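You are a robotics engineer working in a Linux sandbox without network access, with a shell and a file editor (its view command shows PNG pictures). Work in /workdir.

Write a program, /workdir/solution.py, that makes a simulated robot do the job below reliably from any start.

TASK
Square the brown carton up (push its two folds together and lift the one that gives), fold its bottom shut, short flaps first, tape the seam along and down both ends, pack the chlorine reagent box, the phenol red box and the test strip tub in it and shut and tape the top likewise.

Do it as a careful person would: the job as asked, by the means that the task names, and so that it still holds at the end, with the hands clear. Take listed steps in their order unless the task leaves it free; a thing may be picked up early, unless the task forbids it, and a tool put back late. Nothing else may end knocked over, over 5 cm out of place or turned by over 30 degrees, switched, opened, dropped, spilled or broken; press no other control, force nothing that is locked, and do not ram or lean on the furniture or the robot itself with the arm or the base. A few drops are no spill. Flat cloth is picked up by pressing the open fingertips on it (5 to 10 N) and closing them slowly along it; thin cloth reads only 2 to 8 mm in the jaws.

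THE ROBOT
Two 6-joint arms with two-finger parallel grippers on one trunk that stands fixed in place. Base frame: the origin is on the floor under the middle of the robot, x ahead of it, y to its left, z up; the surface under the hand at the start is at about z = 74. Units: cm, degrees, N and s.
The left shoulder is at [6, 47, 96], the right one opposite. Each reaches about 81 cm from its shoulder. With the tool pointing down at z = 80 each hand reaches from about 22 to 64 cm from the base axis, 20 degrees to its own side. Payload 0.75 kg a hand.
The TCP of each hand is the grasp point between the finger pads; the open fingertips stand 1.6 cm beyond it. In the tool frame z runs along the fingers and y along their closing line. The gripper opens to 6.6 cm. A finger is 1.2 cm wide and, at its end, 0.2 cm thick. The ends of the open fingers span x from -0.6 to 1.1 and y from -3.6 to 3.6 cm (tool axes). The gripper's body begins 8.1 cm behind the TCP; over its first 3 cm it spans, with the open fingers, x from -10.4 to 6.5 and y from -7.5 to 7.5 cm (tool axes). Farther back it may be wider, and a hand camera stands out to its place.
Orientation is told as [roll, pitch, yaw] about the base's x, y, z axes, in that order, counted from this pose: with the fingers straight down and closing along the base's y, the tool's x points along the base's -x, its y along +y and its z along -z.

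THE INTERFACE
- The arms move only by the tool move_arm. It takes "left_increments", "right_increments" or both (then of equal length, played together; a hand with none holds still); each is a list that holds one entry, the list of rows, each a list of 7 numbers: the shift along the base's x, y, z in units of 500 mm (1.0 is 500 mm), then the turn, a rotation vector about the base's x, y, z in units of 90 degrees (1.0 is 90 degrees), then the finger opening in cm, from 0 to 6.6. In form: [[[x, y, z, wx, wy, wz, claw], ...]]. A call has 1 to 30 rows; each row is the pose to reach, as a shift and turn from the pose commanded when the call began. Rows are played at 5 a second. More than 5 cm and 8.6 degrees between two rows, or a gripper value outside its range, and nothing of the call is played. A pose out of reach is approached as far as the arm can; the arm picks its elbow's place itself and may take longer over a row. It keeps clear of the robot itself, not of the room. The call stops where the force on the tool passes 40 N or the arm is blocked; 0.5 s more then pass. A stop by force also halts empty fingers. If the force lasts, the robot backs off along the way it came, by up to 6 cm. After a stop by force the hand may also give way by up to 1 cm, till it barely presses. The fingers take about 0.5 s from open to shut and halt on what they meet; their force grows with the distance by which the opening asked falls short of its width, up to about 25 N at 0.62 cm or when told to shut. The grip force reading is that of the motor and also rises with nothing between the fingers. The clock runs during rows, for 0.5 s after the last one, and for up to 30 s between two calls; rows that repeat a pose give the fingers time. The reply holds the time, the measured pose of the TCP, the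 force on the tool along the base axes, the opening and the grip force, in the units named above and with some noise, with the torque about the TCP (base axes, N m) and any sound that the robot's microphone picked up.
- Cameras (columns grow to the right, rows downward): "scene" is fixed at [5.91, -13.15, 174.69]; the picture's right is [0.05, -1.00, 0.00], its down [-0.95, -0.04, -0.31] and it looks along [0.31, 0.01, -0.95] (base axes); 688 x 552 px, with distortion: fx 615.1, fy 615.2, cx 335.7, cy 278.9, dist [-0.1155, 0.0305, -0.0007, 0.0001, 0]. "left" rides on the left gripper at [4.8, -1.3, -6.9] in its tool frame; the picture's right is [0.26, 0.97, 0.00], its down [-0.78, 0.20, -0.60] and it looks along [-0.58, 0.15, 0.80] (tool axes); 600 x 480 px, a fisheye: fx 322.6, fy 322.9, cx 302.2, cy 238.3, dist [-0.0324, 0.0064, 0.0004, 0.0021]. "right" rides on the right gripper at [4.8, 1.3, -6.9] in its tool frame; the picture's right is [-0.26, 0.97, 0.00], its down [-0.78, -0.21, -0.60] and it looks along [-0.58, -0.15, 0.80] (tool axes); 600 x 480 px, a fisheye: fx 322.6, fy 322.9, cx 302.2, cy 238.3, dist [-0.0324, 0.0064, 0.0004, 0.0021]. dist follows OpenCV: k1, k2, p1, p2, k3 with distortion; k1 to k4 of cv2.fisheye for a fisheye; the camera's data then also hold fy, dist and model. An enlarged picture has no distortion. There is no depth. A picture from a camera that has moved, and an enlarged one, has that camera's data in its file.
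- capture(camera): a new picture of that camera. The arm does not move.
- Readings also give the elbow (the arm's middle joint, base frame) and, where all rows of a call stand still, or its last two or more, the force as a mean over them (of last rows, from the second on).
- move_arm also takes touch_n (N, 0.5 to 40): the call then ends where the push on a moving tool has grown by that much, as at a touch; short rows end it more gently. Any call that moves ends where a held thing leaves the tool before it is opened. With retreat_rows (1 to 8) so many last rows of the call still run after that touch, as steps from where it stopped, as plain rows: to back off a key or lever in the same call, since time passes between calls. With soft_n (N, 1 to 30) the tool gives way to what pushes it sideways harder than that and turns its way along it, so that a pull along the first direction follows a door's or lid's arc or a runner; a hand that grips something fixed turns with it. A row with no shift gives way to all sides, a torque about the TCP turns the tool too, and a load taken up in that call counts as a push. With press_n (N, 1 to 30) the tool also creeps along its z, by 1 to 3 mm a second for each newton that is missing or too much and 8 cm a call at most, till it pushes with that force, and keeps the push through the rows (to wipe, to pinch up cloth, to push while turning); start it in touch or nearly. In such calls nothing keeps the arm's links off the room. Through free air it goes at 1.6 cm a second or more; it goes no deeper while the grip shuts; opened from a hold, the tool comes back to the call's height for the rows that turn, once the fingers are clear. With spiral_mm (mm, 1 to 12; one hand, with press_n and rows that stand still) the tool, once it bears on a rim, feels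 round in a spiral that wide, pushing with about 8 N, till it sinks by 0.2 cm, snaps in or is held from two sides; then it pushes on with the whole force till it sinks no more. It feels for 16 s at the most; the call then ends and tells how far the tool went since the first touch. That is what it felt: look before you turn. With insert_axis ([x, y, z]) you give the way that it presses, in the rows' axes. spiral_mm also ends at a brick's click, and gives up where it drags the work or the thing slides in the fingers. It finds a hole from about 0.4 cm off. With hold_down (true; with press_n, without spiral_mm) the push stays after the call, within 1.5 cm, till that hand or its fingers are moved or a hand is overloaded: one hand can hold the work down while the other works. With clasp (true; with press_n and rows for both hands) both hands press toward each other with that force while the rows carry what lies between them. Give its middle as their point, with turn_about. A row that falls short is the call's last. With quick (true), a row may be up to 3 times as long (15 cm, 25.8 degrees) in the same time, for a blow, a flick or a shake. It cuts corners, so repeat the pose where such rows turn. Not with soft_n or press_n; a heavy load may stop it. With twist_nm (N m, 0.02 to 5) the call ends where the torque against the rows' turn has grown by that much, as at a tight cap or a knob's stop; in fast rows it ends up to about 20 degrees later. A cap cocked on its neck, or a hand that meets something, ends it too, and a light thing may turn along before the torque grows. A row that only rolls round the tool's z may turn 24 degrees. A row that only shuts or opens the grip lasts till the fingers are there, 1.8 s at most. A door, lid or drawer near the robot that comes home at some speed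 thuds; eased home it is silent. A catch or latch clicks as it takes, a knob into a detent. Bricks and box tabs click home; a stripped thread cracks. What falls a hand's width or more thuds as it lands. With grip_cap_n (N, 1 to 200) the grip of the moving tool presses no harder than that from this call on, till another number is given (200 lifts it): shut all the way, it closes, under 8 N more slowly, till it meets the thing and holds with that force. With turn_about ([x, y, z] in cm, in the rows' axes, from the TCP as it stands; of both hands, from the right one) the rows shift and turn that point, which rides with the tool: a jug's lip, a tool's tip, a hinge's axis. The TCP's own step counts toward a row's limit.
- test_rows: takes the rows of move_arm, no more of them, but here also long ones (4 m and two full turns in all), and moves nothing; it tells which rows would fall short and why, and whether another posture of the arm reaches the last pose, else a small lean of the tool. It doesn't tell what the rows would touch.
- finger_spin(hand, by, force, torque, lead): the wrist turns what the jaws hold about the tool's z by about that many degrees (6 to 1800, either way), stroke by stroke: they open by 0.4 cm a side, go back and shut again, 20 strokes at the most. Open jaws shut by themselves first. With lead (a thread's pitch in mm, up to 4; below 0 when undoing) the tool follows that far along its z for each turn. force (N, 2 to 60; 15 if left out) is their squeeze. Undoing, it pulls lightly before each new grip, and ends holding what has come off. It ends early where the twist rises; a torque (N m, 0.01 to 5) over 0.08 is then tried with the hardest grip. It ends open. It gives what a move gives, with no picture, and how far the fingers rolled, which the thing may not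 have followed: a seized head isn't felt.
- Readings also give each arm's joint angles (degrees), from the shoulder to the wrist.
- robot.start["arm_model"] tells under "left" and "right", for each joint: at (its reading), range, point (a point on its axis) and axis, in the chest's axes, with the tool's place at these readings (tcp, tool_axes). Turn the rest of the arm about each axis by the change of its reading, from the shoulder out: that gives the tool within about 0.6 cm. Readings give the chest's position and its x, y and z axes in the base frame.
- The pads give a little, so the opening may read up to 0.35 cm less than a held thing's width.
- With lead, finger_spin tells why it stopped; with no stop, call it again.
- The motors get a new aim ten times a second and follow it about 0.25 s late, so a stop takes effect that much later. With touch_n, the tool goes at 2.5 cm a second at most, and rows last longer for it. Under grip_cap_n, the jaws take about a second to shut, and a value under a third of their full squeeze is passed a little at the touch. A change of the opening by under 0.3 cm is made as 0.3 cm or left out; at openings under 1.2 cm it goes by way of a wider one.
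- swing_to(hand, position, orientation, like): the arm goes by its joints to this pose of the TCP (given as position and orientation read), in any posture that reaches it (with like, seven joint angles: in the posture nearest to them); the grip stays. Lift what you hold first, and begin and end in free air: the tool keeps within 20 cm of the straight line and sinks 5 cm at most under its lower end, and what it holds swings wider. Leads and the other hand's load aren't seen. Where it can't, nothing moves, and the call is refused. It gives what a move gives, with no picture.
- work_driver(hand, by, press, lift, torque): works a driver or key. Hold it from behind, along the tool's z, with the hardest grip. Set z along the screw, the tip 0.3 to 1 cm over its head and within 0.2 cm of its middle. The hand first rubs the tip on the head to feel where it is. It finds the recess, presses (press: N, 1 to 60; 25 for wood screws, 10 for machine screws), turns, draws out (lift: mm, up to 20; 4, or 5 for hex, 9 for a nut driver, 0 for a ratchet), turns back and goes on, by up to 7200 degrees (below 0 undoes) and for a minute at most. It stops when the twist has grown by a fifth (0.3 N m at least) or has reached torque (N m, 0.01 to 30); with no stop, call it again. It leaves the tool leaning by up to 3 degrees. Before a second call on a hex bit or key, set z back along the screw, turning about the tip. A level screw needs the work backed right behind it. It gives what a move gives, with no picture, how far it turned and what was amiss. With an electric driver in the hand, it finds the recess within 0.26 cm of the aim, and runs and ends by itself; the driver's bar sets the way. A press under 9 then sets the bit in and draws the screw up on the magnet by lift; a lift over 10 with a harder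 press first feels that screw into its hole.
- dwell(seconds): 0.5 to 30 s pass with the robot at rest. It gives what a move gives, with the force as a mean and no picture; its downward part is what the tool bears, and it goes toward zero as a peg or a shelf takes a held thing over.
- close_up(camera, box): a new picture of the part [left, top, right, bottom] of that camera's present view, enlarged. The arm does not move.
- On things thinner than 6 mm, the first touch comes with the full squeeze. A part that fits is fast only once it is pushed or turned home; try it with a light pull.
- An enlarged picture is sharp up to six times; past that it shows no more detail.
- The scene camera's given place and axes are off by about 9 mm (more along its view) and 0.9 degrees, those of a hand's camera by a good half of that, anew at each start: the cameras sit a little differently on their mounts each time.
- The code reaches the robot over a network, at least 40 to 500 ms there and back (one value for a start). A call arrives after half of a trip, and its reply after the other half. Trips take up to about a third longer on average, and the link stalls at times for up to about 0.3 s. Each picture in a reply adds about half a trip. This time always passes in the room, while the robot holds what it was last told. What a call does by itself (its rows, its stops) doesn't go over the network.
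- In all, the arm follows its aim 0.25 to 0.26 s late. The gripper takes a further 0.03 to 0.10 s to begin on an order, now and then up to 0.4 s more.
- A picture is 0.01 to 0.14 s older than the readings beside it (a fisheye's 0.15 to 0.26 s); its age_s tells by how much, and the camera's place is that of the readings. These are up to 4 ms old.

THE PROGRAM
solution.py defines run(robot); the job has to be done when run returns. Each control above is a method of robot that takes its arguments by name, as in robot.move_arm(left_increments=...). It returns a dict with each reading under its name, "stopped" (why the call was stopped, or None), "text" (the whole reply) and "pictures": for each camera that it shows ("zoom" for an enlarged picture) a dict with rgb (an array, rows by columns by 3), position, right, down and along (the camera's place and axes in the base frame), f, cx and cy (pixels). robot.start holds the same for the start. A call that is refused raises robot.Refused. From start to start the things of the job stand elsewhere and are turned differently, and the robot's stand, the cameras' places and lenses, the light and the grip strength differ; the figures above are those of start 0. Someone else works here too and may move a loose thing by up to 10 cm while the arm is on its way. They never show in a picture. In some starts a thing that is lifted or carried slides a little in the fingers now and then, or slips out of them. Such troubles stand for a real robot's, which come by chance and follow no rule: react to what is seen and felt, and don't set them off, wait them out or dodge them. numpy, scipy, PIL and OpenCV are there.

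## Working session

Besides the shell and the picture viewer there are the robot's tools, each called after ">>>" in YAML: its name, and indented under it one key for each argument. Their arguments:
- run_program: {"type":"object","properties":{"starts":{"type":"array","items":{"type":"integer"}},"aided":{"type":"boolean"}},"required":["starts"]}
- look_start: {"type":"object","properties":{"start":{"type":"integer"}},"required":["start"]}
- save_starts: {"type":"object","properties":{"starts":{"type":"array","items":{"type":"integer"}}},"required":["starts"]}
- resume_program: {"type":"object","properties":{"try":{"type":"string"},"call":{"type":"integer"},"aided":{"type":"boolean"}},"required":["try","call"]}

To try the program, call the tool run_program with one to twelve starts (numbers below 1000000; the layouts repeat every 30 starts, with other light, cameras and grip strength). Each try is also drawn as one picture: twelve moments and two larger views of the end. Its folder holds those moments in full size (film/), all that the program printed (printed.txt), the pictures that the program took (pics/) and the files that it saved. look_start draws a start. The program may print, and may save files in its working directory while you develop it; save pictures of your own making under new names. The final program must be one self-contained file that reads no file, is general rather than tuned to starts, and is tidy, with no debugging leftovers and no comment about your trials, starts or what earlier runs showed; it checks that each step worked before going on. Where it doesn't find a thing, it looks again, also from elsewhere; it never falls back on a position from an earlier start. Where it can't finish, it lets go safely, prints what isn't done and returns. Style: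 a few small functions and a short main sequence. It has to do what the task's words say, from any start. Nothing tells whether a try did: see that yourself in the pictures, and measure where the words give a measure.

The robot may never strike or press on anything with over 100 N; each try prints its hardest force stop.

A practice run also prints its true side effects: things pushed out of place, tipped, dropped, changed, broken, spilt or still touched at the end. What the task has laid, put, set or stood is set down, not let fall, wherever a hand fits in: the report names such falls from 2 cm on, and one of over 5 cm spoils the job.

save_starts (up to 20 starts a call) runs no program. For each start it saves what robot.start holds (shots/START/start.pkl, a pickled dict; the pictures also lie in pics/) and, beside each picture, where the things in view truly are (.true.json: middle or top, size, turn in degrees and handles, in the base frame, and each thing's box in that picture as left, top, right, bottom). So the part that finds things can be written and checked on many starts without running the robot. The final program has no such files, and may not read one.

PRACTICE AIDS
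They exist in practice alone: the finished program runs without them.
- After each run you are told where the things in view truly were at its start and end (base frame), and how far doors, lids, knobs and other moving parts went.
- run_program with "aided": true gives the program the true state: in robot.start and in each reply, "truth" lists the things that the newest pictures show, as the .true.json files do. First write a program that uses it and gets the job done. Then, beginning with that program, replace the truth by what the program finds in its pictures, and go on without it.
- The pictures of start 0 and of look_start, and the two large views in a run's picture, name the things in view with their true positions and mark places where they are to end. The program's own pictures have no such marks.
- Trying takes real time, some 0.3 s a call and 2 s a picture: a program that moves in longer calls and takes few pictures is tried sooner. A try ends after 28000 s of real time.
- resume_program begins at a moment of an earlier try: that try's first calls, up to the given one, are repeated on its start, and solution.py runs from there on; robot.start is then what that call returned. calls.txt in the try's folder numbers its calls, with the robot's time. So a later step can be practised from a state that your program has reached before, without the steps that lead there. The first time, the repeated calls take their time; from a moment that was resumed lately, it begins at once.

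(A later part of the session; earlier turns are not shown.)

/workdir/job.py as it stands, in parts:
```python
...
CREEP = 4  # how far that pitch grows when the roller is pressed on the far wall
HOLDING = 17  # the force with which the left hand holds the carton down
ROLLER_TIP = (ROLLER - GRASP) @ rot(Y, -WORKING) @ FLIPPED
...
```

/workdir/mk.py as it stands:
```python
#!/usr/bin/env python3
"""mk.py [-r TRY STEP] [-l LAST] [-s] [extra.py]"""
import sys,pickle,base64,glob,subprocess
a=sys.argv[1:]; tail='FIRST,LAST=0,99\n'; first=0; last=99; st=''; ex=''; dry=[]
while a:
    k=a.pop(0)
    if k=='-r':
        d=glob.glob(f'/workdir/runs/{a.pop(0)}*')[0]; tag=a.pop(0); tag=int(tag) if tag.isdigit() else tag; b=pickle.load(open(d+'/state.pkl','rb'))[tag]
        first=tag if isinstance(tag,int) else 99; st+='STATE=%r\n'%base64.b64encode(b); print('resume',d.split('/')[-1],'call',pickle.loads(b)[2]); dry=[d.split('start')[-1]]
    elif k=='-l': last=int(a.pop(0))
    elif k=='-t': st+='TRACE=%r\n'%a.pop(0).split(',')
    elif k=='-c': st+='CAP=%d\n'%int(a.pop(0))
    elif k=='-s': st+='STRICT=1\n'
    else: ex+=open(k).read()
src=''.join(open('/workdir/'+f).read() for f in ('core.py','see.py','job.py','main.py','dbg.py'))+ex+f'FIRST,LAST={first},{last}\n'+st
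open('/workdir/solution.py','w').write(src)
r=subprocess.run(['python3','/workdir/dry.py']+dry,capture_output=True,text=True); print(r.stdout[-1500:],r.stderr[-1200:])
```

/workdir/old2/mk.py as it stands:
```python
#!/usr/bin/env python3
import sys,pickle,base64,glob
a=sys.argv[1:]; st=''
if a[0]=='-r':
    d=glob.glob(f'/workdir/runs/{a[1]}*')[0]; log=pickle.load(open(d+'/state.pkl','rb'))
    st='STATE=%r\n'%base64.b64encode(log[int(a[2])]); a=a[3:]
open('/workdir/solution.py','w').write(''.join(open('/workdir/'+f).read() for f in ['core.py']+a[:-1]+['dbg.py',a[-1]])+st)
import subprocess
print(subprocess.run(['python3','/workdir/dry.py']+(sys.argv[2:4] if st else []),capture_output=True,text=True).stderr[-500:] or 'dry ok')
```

>>> resume_program:
  try: "114_start7"
  call: 447
  aided: true

```text
start 7: the program ran to its end; ended at 941 s after 91 calls; force stops 2, the hardest at 43 N; side effects: none; picture: runs/117_start7/film.png
truly, at the start (base frame, cm): brown carton middle [39.1, -16.7, 74.2], turned -90.0 degrees; chlorine reagent box middle [29.5, 9.5, 75.7], turned 29.0 degrees; brown carton inside top [34.6, -16.7, 81.8], turned -90.0 degrees; phenol red box middle [36.2, 20.6, 75.5], turned 39.0 degrees; test strip tub middle [54.4, 0.2, 76.2], turned 81.0 degrees; brown carton left wall middle [39.1, -13.2, 74.8], turned to 2.0 degrees (shut 90.0, open 0.0); brown carton left bottom flap middle [30.6, -13.2, 74.8], turned to 0.0 degrees (shut 90.0, open 0.0); brown carton front bottom flap middle [30.2, -16.7, 74.2], turned to 0.0 degrees (shut 90.0, open 0.0); brown carton back wall middle [39.1, -31.7, 75.1], turned to 178.0 degrees (shut 90.0, open 0.0); brown carton left top flap middle [47.6, -13.2, 74.8], turned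 to 0.0 degrees (shut 90.0, open 0.0); brown carton front top flap middle [48.0, -16.7, 74.2], turned to 0.0 degrees (shut 90.0, open 0.0); brown carton back bottom flap middle [30.2, -31.7, 75.1], turned to 0.0 degrees (shut 90.0, open 0.0); brown carton back top flap middle [48.0, -31.7, 75.1], turned to 0.0 degrees (shut 90.0, open 0.0); leaflet middle [76.0, -24.2, 87.3], turned -90.0 degrees
truly, at the end (base frame, cm): brown carton middle [35.8, -13.2, 86.6], turned -12.0 degrees; chlorine reagent box middle [56.4, 26.3, 75.7], turned 0.0 degrees; brown carton inside top [37.4, -5.7, 91.1], turned -12.0 degrees; phenol red box middle [27.4, 16.1, 75.5], turned 0.0 degrees; test strip tub middle [27.5, 26.0, 76.2], turned 83.0 degrees; brown carton front bottom flap middle [36.6, -9.5, 91.9], turned to 87.0 degrees (shut 90.0, open 0.0); brown carton right bottom flap middle [44.6, -7.3, 91.4], turned to 89.5 degrees (shut 90.0, open 0.0); brown carton left bottom flap middle [30.2, -4.1, 91.4], turned to 89.5 degrees (shut 90.0, open 0.0); brown carton back bottom flap middle [38.2, -1.9, 91.9], turned to 86.5 degrees (shut 90.0, open 0.0); brown carton back wall middle [39.0, 1.8, 86.6], turned to 89.8 degrees (shut 90.0, open 0.0); brown carton right wall middle [48.3, -8.1, 86.6], turned to 90.2 degrees (shut 90.0, open 0.0); brown carton left wall middle [26.5, -3.3, 86.6], turned to 90.2 degrees (shut 90.0, open 0.0); brown carton front top flap middle [35.8, -13.3, 77.8], turned to -0.4 degrees (shut 90.0, open 0.0); brown carton back top flap middle [39.0, 1.7, 77.8], turned to 2.1 degrees (shut 90.0, open 0.0); brown carton left top flap middle [26.5, -3.3, 78.2], turned to 0.0 degrees (shut 90.0, open 0.0)
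truly, parts that move: brown carton left wall turns from 90 (shut) to 0 (open) degrees: 2 at the start, 2 to 128.7 on the way, 90.2 at the end; brown carton left bottom flap turns from 90 (shut) to 0 (open) degrees: 0 at the start, 0 to 144.9 on the way, 89.5 at the end; brown carton front bottom flap turns from 90 (shut) to 0 (open) degrees: 0 at the start, -1.5 to 90.3 on the way, 87 at the end; brown carton back wall turns from 90 (shut) to 0 (open) degrees: 178 at the start, 51.3 to 178 on the way, 89.8 at the end; brown carton left top flap turns from 90 (shut) to 0 (open) degrees: 0 at the start, 0 to 0 on the way, 0 at the end; brown carton front top flap turns from 90 (shut) to 0 (open) degrees: 0 at the start, -4.6 to 4.3 on the way, -0.4 at the end; brown carton back bottom flap turns from 90 (shut) to 0 (open) degrees: 0 at the start, -1.4 to 90.2 on the way, 86.5 at the end; brown carton back top flap turns from 90 (shut) to 0 (open) degrees: 0 at the start, -1.8 to 3.4 on the way, 2.1 at the end
```

```bash
cd /workdir && cut -c1-200 runs/117_start7/log.txt | sed 's/ t90//; s/lb=90 rb=90//' | tail -42
```

```text
[447] == 7 tape the bottom t=754
[451] find carton lr [36.9 -6 77.2 92.3 88 88 46.1 46.9] err [-0.7 0.3 0.3] s0.92 moved 0.0 W=87 bb=44 bt=-1 fb=45 ft=2 lb=88 rb=88
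[453] find tape g r [39.3 -59 9.7] err [-1.2 -0.2 -0.3] s0.95 moved 70.9
[457] find tape g rr [39.3 -59 9.9] err [-1.2 -0.2 -0.1] s0.97 moved 0.0
[459] find tape g r [39.3 -59 10] err [-1.2 -0.2 -0] s0.92 moved 0.1
[476] hold_s:r(rig, carton, {ar| L[-0.16 7.9 24.21] e[-0.2 -0.1 0] F[6 -18 3] C [0 -0.7 0.7] z86.6 W=91 bb=44 bt=-1 fb=45 ft=2 lb=88 rb=88 ['taker=1.70']
[480] hold_s:go(arm, fingers(he| L[-0.08 8 22.55] e[-0.1 -0 0.8] F[5 -16 2] C [0 -0.7 0.7] z86.6 W=91 bb=44 bt=-1 fb=45 ft=2 lb=88 rb=88
[481] hold_s:go(arm, fingers(he| L[-0.12 7.92 21.89] e[-0.1 -0.1 1.2] F[0 -3 5] w5.56 C [0.1 -0.7 1] z86.6 W=90 bb=52 fb=51 ft=1 lb=88 rb=88
[482] hold_s:go(arm, fingers(he| L[-0.28 7.9 21.12] e[-0.3 -0.1 1.6] F[-1 -1 7] w4.83 C [0.1 -0.7 1] z86.6 W=90 bb=60 fb=58 ft=1 lb=88 rb=88
[483] hold_s:go(arm, fingers(he| L[-0.39 7.91 20.34] e[-0.4 -0.1 1.8] F[0 -2 9] w4.83 C [0.1 -0.7 1] z86.6 W=90 bb=66 fb=64 ft=1 lb=88 rb=88
[484] hold_s:bear(arm, -Z * HOL| L[0.23 7.96 18.05] e[0.2 -0 -0.3] F[2 -3 11] w4.72 C [0.3 -0.7 1] z86.6 W=90 bb=87 fb=88 
[485] hold_s:bear(arm, -Z * HOL| L[0.13 7.93 17.81] e[0.1 -0.1 0.1] F[3 -6 19] w4.72 C [0.2 -0.7 1] z86.6 W=90 bb=90 fb=90 
[486] hold_s:bear(arm, -Z * HOL| L[0.13 7.93 17.81] e[0.1 -0.1 0.3] F[3 -5 19] w4.72 C [0.2 -0.7 1] z86.6 W=90 bb=90 fb=90 
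[487] hold_s:bear(arm, -Z * HOL| L[0.26 8.03 18.04] e[0.3 0 0.2] F[1 1 4] w4.79 C [0.3 -0.7 1] z86.6 W=90 bb=88 fb=88 
[502] tape_e:go(right, wall(1, | R[-0.02 -13.89 12.71] e[-0 -0.2 0] F[-14 -7 -8] w2.2 C [0.2 -0.7 1.3] z86.6 W=90 bb=83 fb=84 lb=89 rb=89
[503] tape_e:move({right: [wall| R[0.04 -10.28 12.28] e[0 0.3 -0.4] F[19 6 -3] w2.42 L[0.17 8.09 18.42] e[0.2 0.1 0.6] F[-4 3 6] w4.87 C [0.1 -0.6 0.7] z86.6 W=90 bb=83 fb=84 lb=89 rb=89
[504] tape_e:go(right, wall(-de| R[0.38 -10.05 17.19] e[0.4 0.6 -0.5] F[8 0 -9] w2.42 C [0 -0.5 0.5] z86.6 W=90 bb=83 fb=84 lb=89 rb=89 ['rip, rip']
[505] tape_e:move({right: [wall| R[-0.11 -12.8 17.62] e[-0.1 0.2 -0.1] F[-11 -6 -8] w2.2 L[0.08 8.11 18.4] e[0.1 0.1 0.6] F[2 -8 8] w4.87 C [-0 -0.5 0.2] z86.6 W=90 bb=83 fb=84 lb=89 rb=89
[506] tape_s:go(right, seam(12.| R[-0.17 -9.43 21.13] e[-0.2 -0.2 -0.3] F[12 9 1] w2.2 C [-0 -0.5 0.2] z86.6 W=90 bb=83 fb=84 lb=89 rb=89
[507] tape_s:bear(right, -Z * 8| R[-0.18 -9.35 20.74] e[-0.2 -0.1 -0] F[3 4 3] w2.2 C [-0 -0.5 0.2] z86.6 W=90 bb=86 fb=87  ['rip']
[508] tape_s:bear(right, -Z * 8| R[-0.19 -9.32 20.71] e[-0.2 -0.1 0.3] F[8 6 9] w2.2 C [-0 -0.5 0.2] z86.6 W=90 bb=86 fb=87 
[509] tape_s:bear(right, -Z * 8| R[-0.3 -9.15 20.72] e[-0.3 0.1 0] F[-3 -3 -4] w2.2 C [-0 -0.5 0.2] z86.6 W=90 bb=86 fb=87  ['rip']
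[510] tape_s:go(right, seam(1, | R[-0.37 -1.54 20.71] e[-0.4 -0.5 -0] F[7 6 7] w2.2 C [-0 -0.5 0.2] z86.6 W=90 bb=86 fb=87  ['rip, rip']
[511] tape_s:go(left, raised(le| L[12.13 7.65 22.83] e[0.1 -0.3 0.1] F[7 -5 -1] w4.83 C [-0 -0.5 0.2] z86.6 W=90 bb=86 fb=87 
[513] tape_s:go(right, seam(-10| R[-0.31 10.26 20.64] e[-0.3 -0.5 -0.1] F[4 4 7] w2.2 C [0 -0.5 0.4] z86.6 W=90 bb=86 fb=87  ['rip, rip, rip']
[514] tape_s:go(left, finger(5,| L[3.4 -5.06 18.75] e[-0.1 -0.1 0] F[1 -0 3] w0.0 C [0 -0.4 0.5] z86.6 W=90 bb=86 fb=87 
[515] tape_s:bear(left, -Z * HO| L[3.42 -5.12 18.32] e[-0.1 -0.1 -0.1] F[4 -4 22] w0.0 C [-0 -0.5 0.2] z86.6 W=90 bb=86 fb=87 
[516] tape_s:bear(left, -Z * HO| L[3.36 -5.12 18.31] e[-0.1 -0.1 0.3] F[4 -3 24] w0.0 C [-0.1 -0.5 0.5] z86.6 W=90 bb=86 fb=87 ft=1 
[517] tape_s:bear(left, -Z * HO| L[3.52 -5.1 18.36] e[0 -0.1 0] F[-1 -1 9] w0.0 C [0.1 -0.5 0.2] z86.6 W=90 bb=86 fb=87 
[518] tape_s:go(right, seam(-11| R[-0.17 10.96 21.63] e[-0.2 -0 0.3] F[-2 -3 -8] w2.2 C [0.1 -0.5 0.2] z86.6 W=90 bb=86 fb=87 
[519] tape_s:go(right, seam(-11| R[-0.29 13.53 20.15] e[-0.3 0.2 -0.6] F[1 -3 -3] w2.2 C [0.2 -0.5 0.4] z86.6 W=90 bb=86 fb=87 
[520] tape_e:go(right, wall(1, | R[-0.11 13.88 16.59] e[-0.1 0.2 -0.4] F[0 1 -0] w2.2 C [0.2 -0.5 0.4] z86.6 W=90 bb=86 fb=87 
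[521] tape_e:move({right: [wall| R[-0.11 11.51 16.8] e[-0.1 -0.4 -0.2] F[-8 11 -6] w2.38 L[3.51 -5.12 18.35] e[0 -0.1 0] F[9 -7 11] w0.0 C [0.2 -0.5 0.4] z86.6 W=90 bb=86 fb=87  ['rip']
[522] tape_e:go(right, wall(-de| R[-0.09 11.48 14.22] e[-0.1 -0.5 0.1] F[-6 2 1] w2.38 C [0.2 -0.5 0.4] z86.6 W=90 bb=86 fb=87 
[523] tape_e:move({right: [wall| R[-0.22 13.05 13.96] e[-0.2 0.1 -0.2] F[1 -6 -4] w2.38 L[3.68 -5.06 18.36] e[0.2 -0.1 0] F[-2 2 8] w0.0 C [0.2 -0.5 0.4] z86.6 W=90 bb=86 bt=2 fb=87 
[538] find carton lr [36.6 -5.7 76.7 91.8 88 88 91.4 91.5] err [-0.8 0 -0.9] s0.88 moved 0.4 W=90 bb=86 bt=2 fb=87 
[538] == 8 turn the carton over t=940
```

```bash
cd /workdir && sed -i 's/^HOLDING = 17 /HOLDING = 21 /' job.py && python3 mk.py -r 114_start7 7 -l 7 -t hold_shut,tape_seam,tape_end
```

```text
resume 114_start7 call 447
7 dry ['[507] == 8 turn the carton over t=0']
 
```

>>> resume_program:
  try: "114_start7"
  call: 447
  aided: true

```text
start 7: the program ran to its end; ended at 938 s after 87 calls; force stops 0; side effects: none; picture: runs/118_start7/film.png
truly, at the start (base frame, cm): brown carton middle [39.1, -16.7, 74.2], turned -90.0 degrees; chlorine reagent box middle [29.5, 9.5, 75.7], turned 29.0 degrees; brown carton inside top [34.6, -16.7, 81.8], turned -90.0 degrees; phenol red box middle [36.2, 20.6, 75.5], turned 39.0 degrees; test strip tub middle [54.4, 0.2, 76.2], turned 81.0 degrees; brown carton left wall middle [39.1, -13.2, 74.8], turned to 2.0 degrees (shut 90.0, open 0.0); brown carton left bottom flap middle [30.6, -13.2, 74.8], turned to 0.0 degrees (shut 90.0, open 0.0); brown carton front bottom flap middle [30.2, -16.7, 74.2], turned to 0.0 degrees (shut 90.0, open 0.0); brown carton back wall middle [39.1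, -31.7, 75.1], turned to 178.0 degrees (shut 90.0, open 0.0); brown carton left top flap middle [47.6, -13.2, 74.8], turned to 0.0 degrees (shut 90.0, open 0.0); brown carton front top flap middle [48.0, -16.7, 74.2], turned to 0.0 degrees (shut 90.0, open 0.0); brown carton back bottom flap middle [30.2, -31.7, 75.1], turned to 0.0 degrees (shut 90.0, open 0.0); brown carton back top flap middle [48.0, -31.7, 75.1], turned to 0.0 degrees (shut 90.0, open 0.0); leaflet middle [76.0, -24.2, 87.3], turned -90.0 degrees
truly, at the end (base frame, cm): brown carton middle [36.3, -12.9, 86.6], turned -10.0 degrees; chlorine reagent box middle [56.4, 26.3, 75.7], turned 0.0 degrees; brown carton inside top [37.7, -5.4, 91.1], turned -10.0 degrees; phenol red box middle [27.4, 16.1, 75.5], turned 0.0 degrees; test strip tub middle [27.5, 26.0, 76.2], turned 83.0 degrees; brown carton front bottom flap middle [37.0, -9.2, 91.7], turned to 90.3 degrees (shut 90.0, open 0.0); brown carton right bottom flap middle [44.9, -6.7, 91.3], turned to 90.0 degrees (shut 90.0, open 0.0); brown carton left bottom flap middle [30.4, -4.1, 91.3], turned to 90.0 degrees (shut 90.0, open 0.0); brown carton back bottom flap middle [38.3, -1.6, 91.7], turned to 89.7 degrees (shut 90.0, open 0.0); brown carton back wall middle [38.9, 2.2, 86.6], turned to 89.9 degrees (shut 90.0, open 0.0); brown carton right wall middle [48.6, -7.3, 86.6], turned to 90.1 degrees (shut 90.0, open 0.0); brown carton left wall middle [26.6, -3.4, 86.6], turned to 90.1 degrees (shut 90.0, open 0.0); brown carton front top flap middle [36.3, -13.0, 77.8], turned to -1.1 degrees (shut 90.0, open 0.0); brown carton back top flap middle [38.9, 2.1, 77.8], turned to 1.7 degrees (shut 90.0, open 0.0); brown carton left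 top flap middle [26.6, -3.4, 78.2], turned to 0.0 degrees (shut 90.0, open 0.0)
truly, parts that move: brown carton left wall turns from 90 (shut) to 0 (open) degrees: 2 at the start, 2 to 90.6 on the way, 90.1 at the end; brown carton left bottom flap turns from 90 (shut) to 0 (open) degrees: 0 at the start, 0 to 90 on the way, 90 at the end; brown carton front bottom flap turns from 90 (shut) to 0 (open) degrees: 0 at the start, 0 to 90.3 on the way, 90.3 at the end; brown carton back wall turns from 90 (shut) to 0 (open) degrees: 178 at the start, 89.4 to 178 on the way, 89.9 at the end; brown carton left top flap turns from 90 (shut) to 0 (open) degrees: 0 at the start, 0 to 0 on the way, 0 at the end; brown carton front top flap turns from 90 (shut) to 0 (open) degrees: 0 at the start, -2.2 to 1.6 on the way, -1.1 at the end; brown carton back bottom flap turns from 90 (shut) to 0 (open) degrees: 0 at the start, 0 to 90.3 on the way, 89.7 at the end; brown carton back top flap turns from 90 (shut) to 0 (open) degrees: 0 at the start, -1.3 to 1.7 on the way, 1.7 at the end
```

```bash
cd /workdir && cut -c1-200 runs/118_start7/log.txt | sed 's/ t90//; s/lb=90 rb=90//; s/ z86.6 W=9.//' | tail -32
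```

```text
[459] find tape g r [39.3 -59 9.9] err [-1.2 -0.2 -0.1] s0.92 moved 0.1
[473] hold_s:r(rig, carton, {ar| L[-0.09 7.92 24.19] e[-0.1 -0.1 -0] F[6 -17 3] C [0.1 -0.7 0.7] bb=44 bt=-1 fb=45 ft=2 lb=88 rb=88 ['taker=1.73']
[477] hold_s:go(arm, fingers(he| L[-0.12 8.09 22.43] e[-0.1 0.1 0.7] F[4 -16 3] C [0.1 -0.7 0.7] bb=44 bt=-1 fb=45 ft=2 lb=88 rb=88
[478] hold_s:go(arm, fingers(he| L[-0.35 8.02 21.75] e[-0.4 0 1.1] F[-0 0 6] w5.56 C [0.1 -0.8 1] bb=53 bt=-1 fb=50 ft=1 lb=88 rb=88
[479] hold_s:go(arm, fingers(he| L[-0.39 7.98 20.73] e[-0.4 -0 1.2] F[2 -3 9] w4.76 C [0.1 -0.8 0.9] bb=63 bt=-1 fb=61 lb=88 rb=88
[480] hold_s:go(arm, fingers(he| L[-0.38 7.98 19.95] e[-0.4 -0 1.4] F[1 -4 10] w4.72 C [0.1 -0.8 0.9] bb=70 bt=-1 fb=68 lb=88 rb=88
[481] hold_s:bear(arm, -Z * HOL| L[0.14 8.04 17.85] e[0.1 0 -0.5] F[2 -2 16] w4.69 C [0.4 -0.7 1.2] bb=90 bt=-1 fb=90 ft=-1 
[482] hold_s:bear(arm, -Z * HOL| L[-0.06 8.02 17.8] e[-0.1 0 0.3] F[1 -2 23] w4.69 C [0.2 -0.8 1.2] bb=90 bt=-1 fb=90 
[483] hold_s:bear(arm, -Z * HOL| L[0.15 8.14 17.86] e[0.2 0.1 0.1] F[1 1 6] w4.72 C [0.3 -0.7 1.2] z86.7 W=90 bb=90 bt=-1 fb=90 
[498] tape_e:go(right, wall(1, | R[0.01 -13.87 12.83] e[0 -0.2 0.1] F[-13 -6 -7] w2.2 C [0.4 -0.6 1.2] z86.8 W=90 bb=89 bt=-1 fb=90 
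[499] tape_e:move({right: [wall| R[0.1 -9.83 12.43] e[0.1 0.8 -0.3] F[19 6 -2] w2.42 L[0.13 8.34 17.87] e[0.1 0.3 0.1] F[-1 -3 8] w4.72 C [0.2 -0.4 0.4] bb=89 bt=-1 fb=90 
[500] tape_e:go(right, wall(-de| R[0.47 -9.61 17.26] e[0.5 1 -0.4] F[8 0 -9] w2.42 C [0.2 -0.4 0.2] z86.7 W=90 bb=89 bt=-1 fb=90  ['rip']
[501] tape_e:move({right: [wall| R[0.03 -12.96 17.68] e[0 0 -0] F[-11 -6 -9] w2.2 L[0.09 8.34 17.88] e[0.1 0.3 0.1] F[1 -2 7] w4.72 C [0.1 -0.4 0.4] bb=89 bt=-1 fb=90 
[502] tape_s:go(right, seam(12.| R[-0.08 -9.3 20.8] e[-0.1 -0.1 -0.6] F[13 9 -0] w2.2 C [0.2 -0.4 0.2] bb=89 bt=-1 fb=90 
[503] tape_s:bear(right, -Z * 8| R[-0.1 -9.17 20.33] e[-0.1 0 -0.1] F[9 6 9] w2.2 C [0.2 -0.4 0.2] bb=90 bt=-1 fb=90  ['rip']
[504] tape_s:bear(right, -Z * 8| R[0.09 -9.21 20.31] e[0.1 -0 0.3] F[8 5 9] w2.2 C [0.2 -0.4 0.2] bb=90 bt=-1 fb=90 
[505] tape_s:bear(right, -Z * 8| R[-0.36 -9.01 20.32] e[-0.4 0.2 0] F[-5 -3 -5] w2.2 C [0.2 -0.4 0.2] bb=90 bt=-1 fb=90  ['rip']
[506] tape_s:go(right, seam(1, | R[-0.39 -1.86 20.31] e[-0.4 -0.9 -0] F[7 5 7] w2.2 C [0.2 -0.4 0.2] bb=90 bt=-1 fb=90  ['rip, rip']
[507] tape_s:go(left, raised(le| L[12.1 7.77 22.81] e[0.1 -0.2 0.1] F[7 -7 -2] w4.76 C [0.2 -0.4 0.2] bb=90 bt=-1 fb=90  ['rip']
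[509] tape_s:go(right, seam(-10| R[-0.24 10.23 20.28] e[-0.2 -0.6 -0] F[4 6 7] w2.2 C [0.2 -0.4 0.2] z86.7 W=90 bb=90 bt=-1 fb=90  ['rip, rip, rip']
[510] tape_s:go(left, finger(5,| L[3.3 -5.03 18.6] e[-0.2 -0 -0.1] F[1 -0 4] w0.0 C [0.2 -0.4 0.2] z86.7 W=90 bb=90 bt=-1 fb=90 
[511] tape_s:bear(left, -Z * HO| L[3.34 -5 18.12] e[-0.2 -0 -0.1] F[0 -2 23] w0.0 C [0.1 -0.4 0.4] bb=90 bt=-1 fb=90 
[512] tape_s:bear(left, -Z * HO| L[3.34 -5 18.12] e[-0.2 -0 0.3] F[5 -3 28] w0.0 C [0.1 -0.4 0.4] bb=90 bt=-1 fb=90 
[513] tape_s:bear(left, -Z * HO| L[3.49 -4.96 18.13] e[-0 0 0] F[7 -8 14] w0.0 C [0.3 -0.4 0.2] bb=90 bt=-1 fb=90 ft=-1 
[514] tape_s:go(right, seam(-11| R[-0.26 11.06 21.02] e[-0.3 0.1 0.1] F[-1 -2 -8] w2.2 C [0.3 -0.4 0.4] bb=90 bt=-1 fb=90 ft=-1 
[515] tape_s:go(right, seam(-11| R[-0.2 13.42 19.65] e[-0.2 0.1 -0.7] F[2 -2 -2] w2.2 C [0.3 -0.4 0.5] bb=90 bt=-1 fb=90 ft=-1 
[516] tape_e:go(right, wall(1, | R[0.37 13.65 17.7] e[0.4 -0 1.1] F[-2 1 4] w2.2 C [0.4 -0.4 0.2] bb=90 bt=-1 fb=90 ft=-2  ['rip']
[517] tape_e:move({right: [wall| R[0.88 13.21 18.07] e[0.9 1.3 1.5] F[-13 10 2] w2.2 L[3.64 -4.98 18.13] e[0.1 0 0] F[0 -0 12] w0.0 C [0.4 -0.4 0.5] bb=90 bt=-1 fb=90 ft=-2 
[518] tape_e:go(right, wall(-de| R[1.65 13.23 16.88] e[1.7 1.3 3.2] F[-15 6 12] w2.24 C [0.7 -1 2.3] bb=90 bt=-1 fb=90 ft=-2 
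[519] tape_e:move({right: [wall| R[1.18 13.7 16.15] e[1.2 0.7 2.4] F[-1 -2 5] w2.31 L[4.13 -5.4 18.12] e[0.6 -0.4 0] F[3 -3 11] w0.0 C [0.7 -1 2.3] bb=90 bt=-1 fb=90 ft=-2 
[534] find carton lr [36.9 -5.4 79.5 91.4 97 97 100.1 100.7] err [-0.7 -0.1 -0.4] s0.92 moved 0.6 W=90 bb=90 bt=2 fb=90 ft=-1 
[534] == 8 turn the carton over t=938
```

```bash
cd /workdir && cat x10.py; ls runs/118_start7/film; sed -n '/^def tape_end/,/^def tape(/p' job.py | head -5; grep -n "blade\|cutter\|nose" *.md notes* 2>/dev/null | head
```

```text
def tape_shots(rig,carton):
    c=carton; top=c.facing(ZERO,np.eye(3)); left,right=rig.arms
    for arm,loc,f,i in ((right,(-11,0,-3),55,20),(right,(11,0,-3),-35,50),(left,(0,0,0),0,20)):
        t=point(top,loc)
        for d in (24,28,33):
            pose=aimed(arm,t,rot(Y,-f)@leaning(arm,i),d)
            if fits(arm,pose): rig.swing({arm:pose},hold=2); snap(rig,arm,at=t,half=170); withdraw(rig,arm); break

_to=turn_over
def turn_over(rig,carton): tape_shots(rig,carton); _to(rig,carton)
def extra(rig,carton,items,gun): tape_shots(rig,carton)
00_754s.png
01_754s.png
02_796s.png
03_796s.png
04_840s.png
05_840s.png
06_884s.png
07_884s.png
08_932s.png
09_932s.png
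10_938s.png
11_938s.png
def tape_end(rig, carton, end, start, finish):
    """Roll tape over the far (1) or the near (-1) end wall; start and finish are the roller's height and lean."""
    def wall(off, height, lean):
        return roller(carton, (end * (12.7 + off), 0, height), lean)
```

View /workdir/runs/118_start7/film.png

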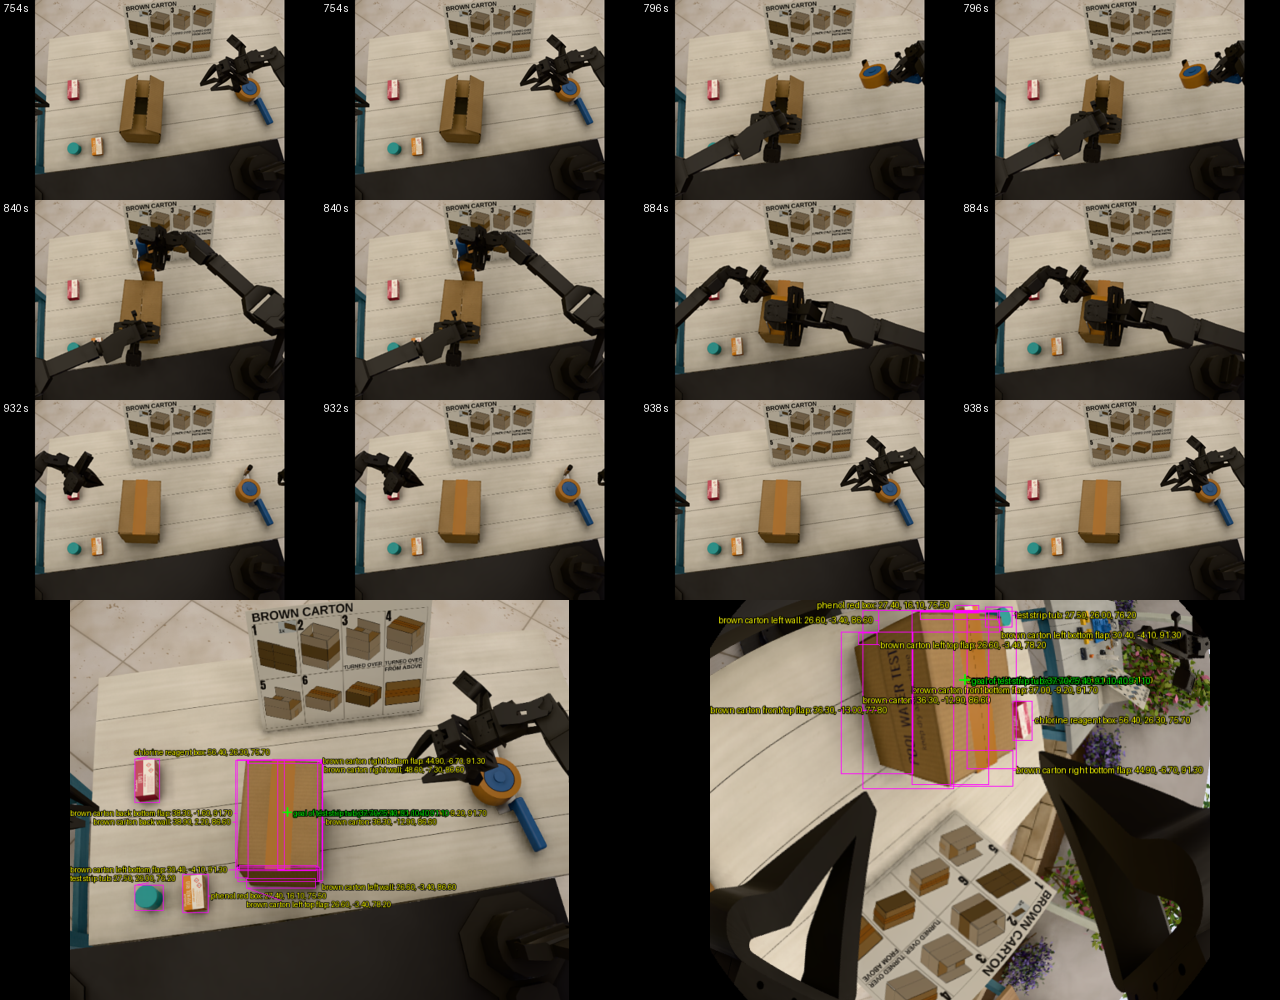

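```bash
cd /workdir && python3 mk.py -r 114_start7 7 -l 7 x1.py x10.py
```

```text
resume 114_start7 call 447
7 dry ['[507] == 8 turn the carton over t=0']
 
```

>>> resume_program:
  try: "114_start7"
  call: 447
  aided: true

```text
start 7: the program ran to its end; ended at 967 s after 103 calls; force stops 0; side effects: none; picture: runs/119_start7/film.png
truly, at the start (base frame, cm): brown carton middle [39.1, -16.7, 74.2], turned -90.0 degrees; chlorine reagent box middle [29.5, 9.5, 75.7], turned 29.0 degrees; brown carton inside top [34.6, -16.7, 81.8], turned -90.0 degrees; phenol red box middle [36.2, 20.6, 75.5], turned 39.0 degrees; test strip tub middle [54.4, 0.2, 76.2], turned 81.0 degrees; brown carton left wall middle [39.1, -13.2, 74.8], turned to 2.0 degrees (shut 90.0, open 0.0); brown carton left bottom flap middle [30.6, -13.2, 74.8], turned to 0.0 degrees (shut 90.0, open 0.0); brown carton front bottom flap middle [30.2, -16.7, 74.2], turned to 0.0 degrees (shut 90.0, open 0.0); brown carton back wall middle [39.1, -31.7, 75.1], turned to 178.0 degrees (shut 90.0, open 0.0); brown carton left top flap middle [47.6, -13.2, 74.8], turned to 0.0 degrees (shut 90.0, open 0.0); brown carton front top flap middle [48.0, -16.7, 74.2], turned to 0.0 degrees (shut 90.0, open 0.0); brown carton back bottom flap middle [30.2, -31.7, 75.1], turned to 0.0 degrees (shut 90.0, open 0.0); brown carton back top flap middle [48.0, -31.7, 75.1], turned to 0.0 degrees (shut 90.0, open 0.0); leaflet middle [76.0, -24.2, 87.3], turned -90.0 degrees
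truly, at the end (base frame, cm): brown carton middle [35.6, -12.9, 86.6], turned -12.0 degrees; chlorine reagent box middle [56.4, 26.3, 75.7], turned 0.0 degrees; brown carton inside top [37.2, -5.4, 91.1], turned -12.0 degrees; phenol red box middle [27.4, 16.1, 75.5], turned 0.0 degrees; test strip tub middle [27.5, 26.0, 76.2], turned 83.0 degrees; brown carton front bottom flap middle [36.4, -9.2, 91.7], turned to 90.3 degrees (shut 90.0, open 0.0); brown carton right bottom flap middle [44.4, -6.9, 91.3], turned to 90.0 degrees (shut 90.0, open 0.0); brown carton left bottom flap middle [30.0, -3.9, 91.3], turned to 90.0 degrees (shut 90.0, open 0.0); brown carton back bottom flap middle [38.0, -1.6, 91.7], turned to 90.3 degrees (shut 90.0, open 0.0); brown carton back wall middle [38.8, 2.1, 86.6], turned to 90.2 degrees (shut 90.0, open 0.0); brown carton right wall middle [48.2, -7.7, 86.6], turned to 89.8 degrees (shut 90.0, open 0.0); brown carton left wall middle [26.3, -3.1, 86.6], turned to 89.8 degrees (shut 90.0, open 0.0); brown carton front top flap middle [35.6, -13.0, 77.8], turned to -0.8 degrees (shut 90.0, open 0.0); brown carton left top flap middle [26.3, -3.1, 78.2], turned to 0.0 degrees (shut 90.0, open 0.0)
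truly, parts that move: brown carton left wall turns from 90 (shut) to 0 (open) degrees: 2 at the start, 2 to 90.6 on the way, 89.8 at the end; brown carton left bottom flap turns from 90 (shut) to 0 (open) degrees: 0 at the start, 0 to 90 on the way, 90 at the end; brown carton front bottom flap turns from 90 (shut) to 0 (open) degrees: 0 at the start, 0 to 90.3 on the way, 90.3 at the end; brown carton back wall turns from 90 (shut) to 0 (open) degrees: 178 at the start, 89.4 to 178 on the way, 90.2 at the end; brown carton left top flap turns from 90 (shut) to 0 (open) degrees: 0 at the start, 0 to 0 on the way, 0 at the end; brown carton front top flap turns from 90 (shut) to 0 (open) degrees: 0 at the start, -0.9 to 1.6 on the way, -0.8 at the end; brown carton back bottom flap turns from 90 (shut) to 0 (open) degrees: 0 at the start, 0 to 90.3 on the way, 90.3 at the end; brown carton back top flap turns from 90 (shut) to 0 (open) degrees: 0 at the start, -1.3 to 1.7 on the way, 1.7 at the end
```

```bash
cd /workdir && grep -E 'wall|seam|roller' runs/119_start7/log.txt | sed 's/go(right, //; s/move({right: //' | cut -c1-175; ./ms 119 'a*' 3
```

```text
[487] swing({arm: roller(carton,| [1 -25.2 -0.1] e[0.1 -0.1 -0] T0.19 F7 C[0 0.5 1.5] p48 k-1 [-0.1 -0.1 -0] ro [0.7 -23.2 -0.7] w2.2
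[488] go(arm, roller(carton, (1,| [1.1 -14.8 -2.8] e[0.1 -0.2 -0] T0.16 F7 C[0 0.5 1.5] p48 k-1 [-0.1 0 0] ro [0.9 -12.7 -3.2] w2.2
[493] go(arm, roller(carton, (1,| [1.2 -9.7 -2.9] e[0.2 -0.4 0.1] T0.18 F10 C[-0 0.6 1.8] p40 k-1 [-0.2 -0 0.2] ro [0.9 -10.2 -3.1] w2.2
[495] go(arm, roller(carton, (3,| [14.6 -0.1 -5.1] e[0.1 -0.1 -0.1] T0.3 F13 C[-0 0.6 1.8] p40 k-1 [-0.2 0 0.2] ro [14.3 -0.7 -5.3] w2.17
[499] wall(1, *start),| [13.7 0 -4.8] e[0 0 0.2] T-0.1 F15 C[-0 0.6 1.8] p40 k-1 [-0.2 -0 0.2] ro [13.6 -0.6 -4.9] w2.17
[500] [wall(-depth,| [10 0.2 -5.3] e[-0.6 0.2 -0.3] T-0.86 F21 C[-0.3 0.5 1.2] p40 k8 [-0.3 0.1 0.2] ro [12.6 -0.2 -6] w2.42
[501] wall(-depth, *fi| [9.5 0.5 -0.4] e[-1.1 0.5 -0.4] T-0.74 F12 C[-0.3 0.4 0.7] p40 k8 [-0.3 0 0.1] ro [12.3 -0 -0.8] w2.42 ['rip']
[502] [wall(0.3, *f| [12.7 0 0.1] e[-0.3 0 0.1] T0.08 F16 C[-0.3 0.4 0.7] p48 k0 [-0.7 0.1 -0.1] ro [12.8 2 -0.6] w2.2
[503] seam(12.8, 2.6, | [9.3 -0.1 3.2] e[0.1 -0.1 -0.5] T0.31 F16 C[-0.3 0.4 0.7] p48 k0 [-0.7 0.1 -0.1] ro [9.5 1.9 2.5] w2.2
[507] seam(1, top), sp| [1.9 -0.5 2.6] e[0.9 -0.5 -0] T0.03 F12 C[-0.3 0.4 0.7] p47 k-1 [-0.6 0 -0.1] ro [1.7 1 1.9] w2.2 ['rip', 'rip, rip']
[510] seam(-10.8, top)| [-10.2 -0.4 2.5] e[0.6 -0.4 -0.1] T-0.22 F8 C[-0.4 0.4 0.7] p47 k-1 [-0.6 -0 -0.1] ro [-10.3 1.3 1.9] w2.2 ['rip, rip, rip, rip']
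[515] seam(-11, top + | [-11 -0.2 3.4] e[0 -0.2 0.2] T0.04 F10 C[-0.3 0.5 0.7] p46 k-1 [-0.5 0 -0.1] ro [-11.1 1.1 2.9] w2.2
[516] seam(-11.5, top | [-13.4 -0.2 2.2] e[-0.1 -0.2 -0.4] T0.51 F1 C[-0.3 0.5 0.7] p47 k-1 [-0.5 0.1 -0.1] ro [-13.3 1.2 1.6] w2.2
[517] wall(1, *start),| [-13.9 -0.3 -1.6] e[-0.2 -0.3 -0.5] T0.53 F1 C[-0.3 0.5 0.7] p47 k-1 [-0.4 0 -0.1] ro [-13.7 1.2 -2.1] w2.2
[518] [wall(-depth,| [-11.7 -0.2 -1.3] e[0.3 -0.2 -0.2] T1.01 F13 C[-0.3 0.5 0.7] p44 k-8 [-0.6 0 -0.2] ro [-13.2 0.5 -3.7] w2.34 ['rip']
[519] wall(-depth, *fi| [-11.6 -0.2 -3.9] e[0.3 -0.2 0.1] T0.82 F7 C[-0.3 0.5 0.7] p44 k-9 [-0.5 0 -0.2] ro [-13.3 0.4 -6.4] w2.38
[520] [wall(0.3, *f| [-13.1 -0.1 -4.3] e[-0.1 -0.1 -0.3] T0.39 F8 C[-0.3 0.5 0.7] p44 k-8 [-0.6 0 -0.2] ro [-14.7 0.4 -6.6] w2.34
[521] roller(carton, (| [-7.8 -18.2 5.6] e[0.2 -0.2 -0.4] T-0.05 F8 C[-0.3 0.5 0.7] p47 k-7 [-0.8 -0.1 -0.2] ro [-9.9 -16.6 4.7] w2.31 ['snap']
3
```

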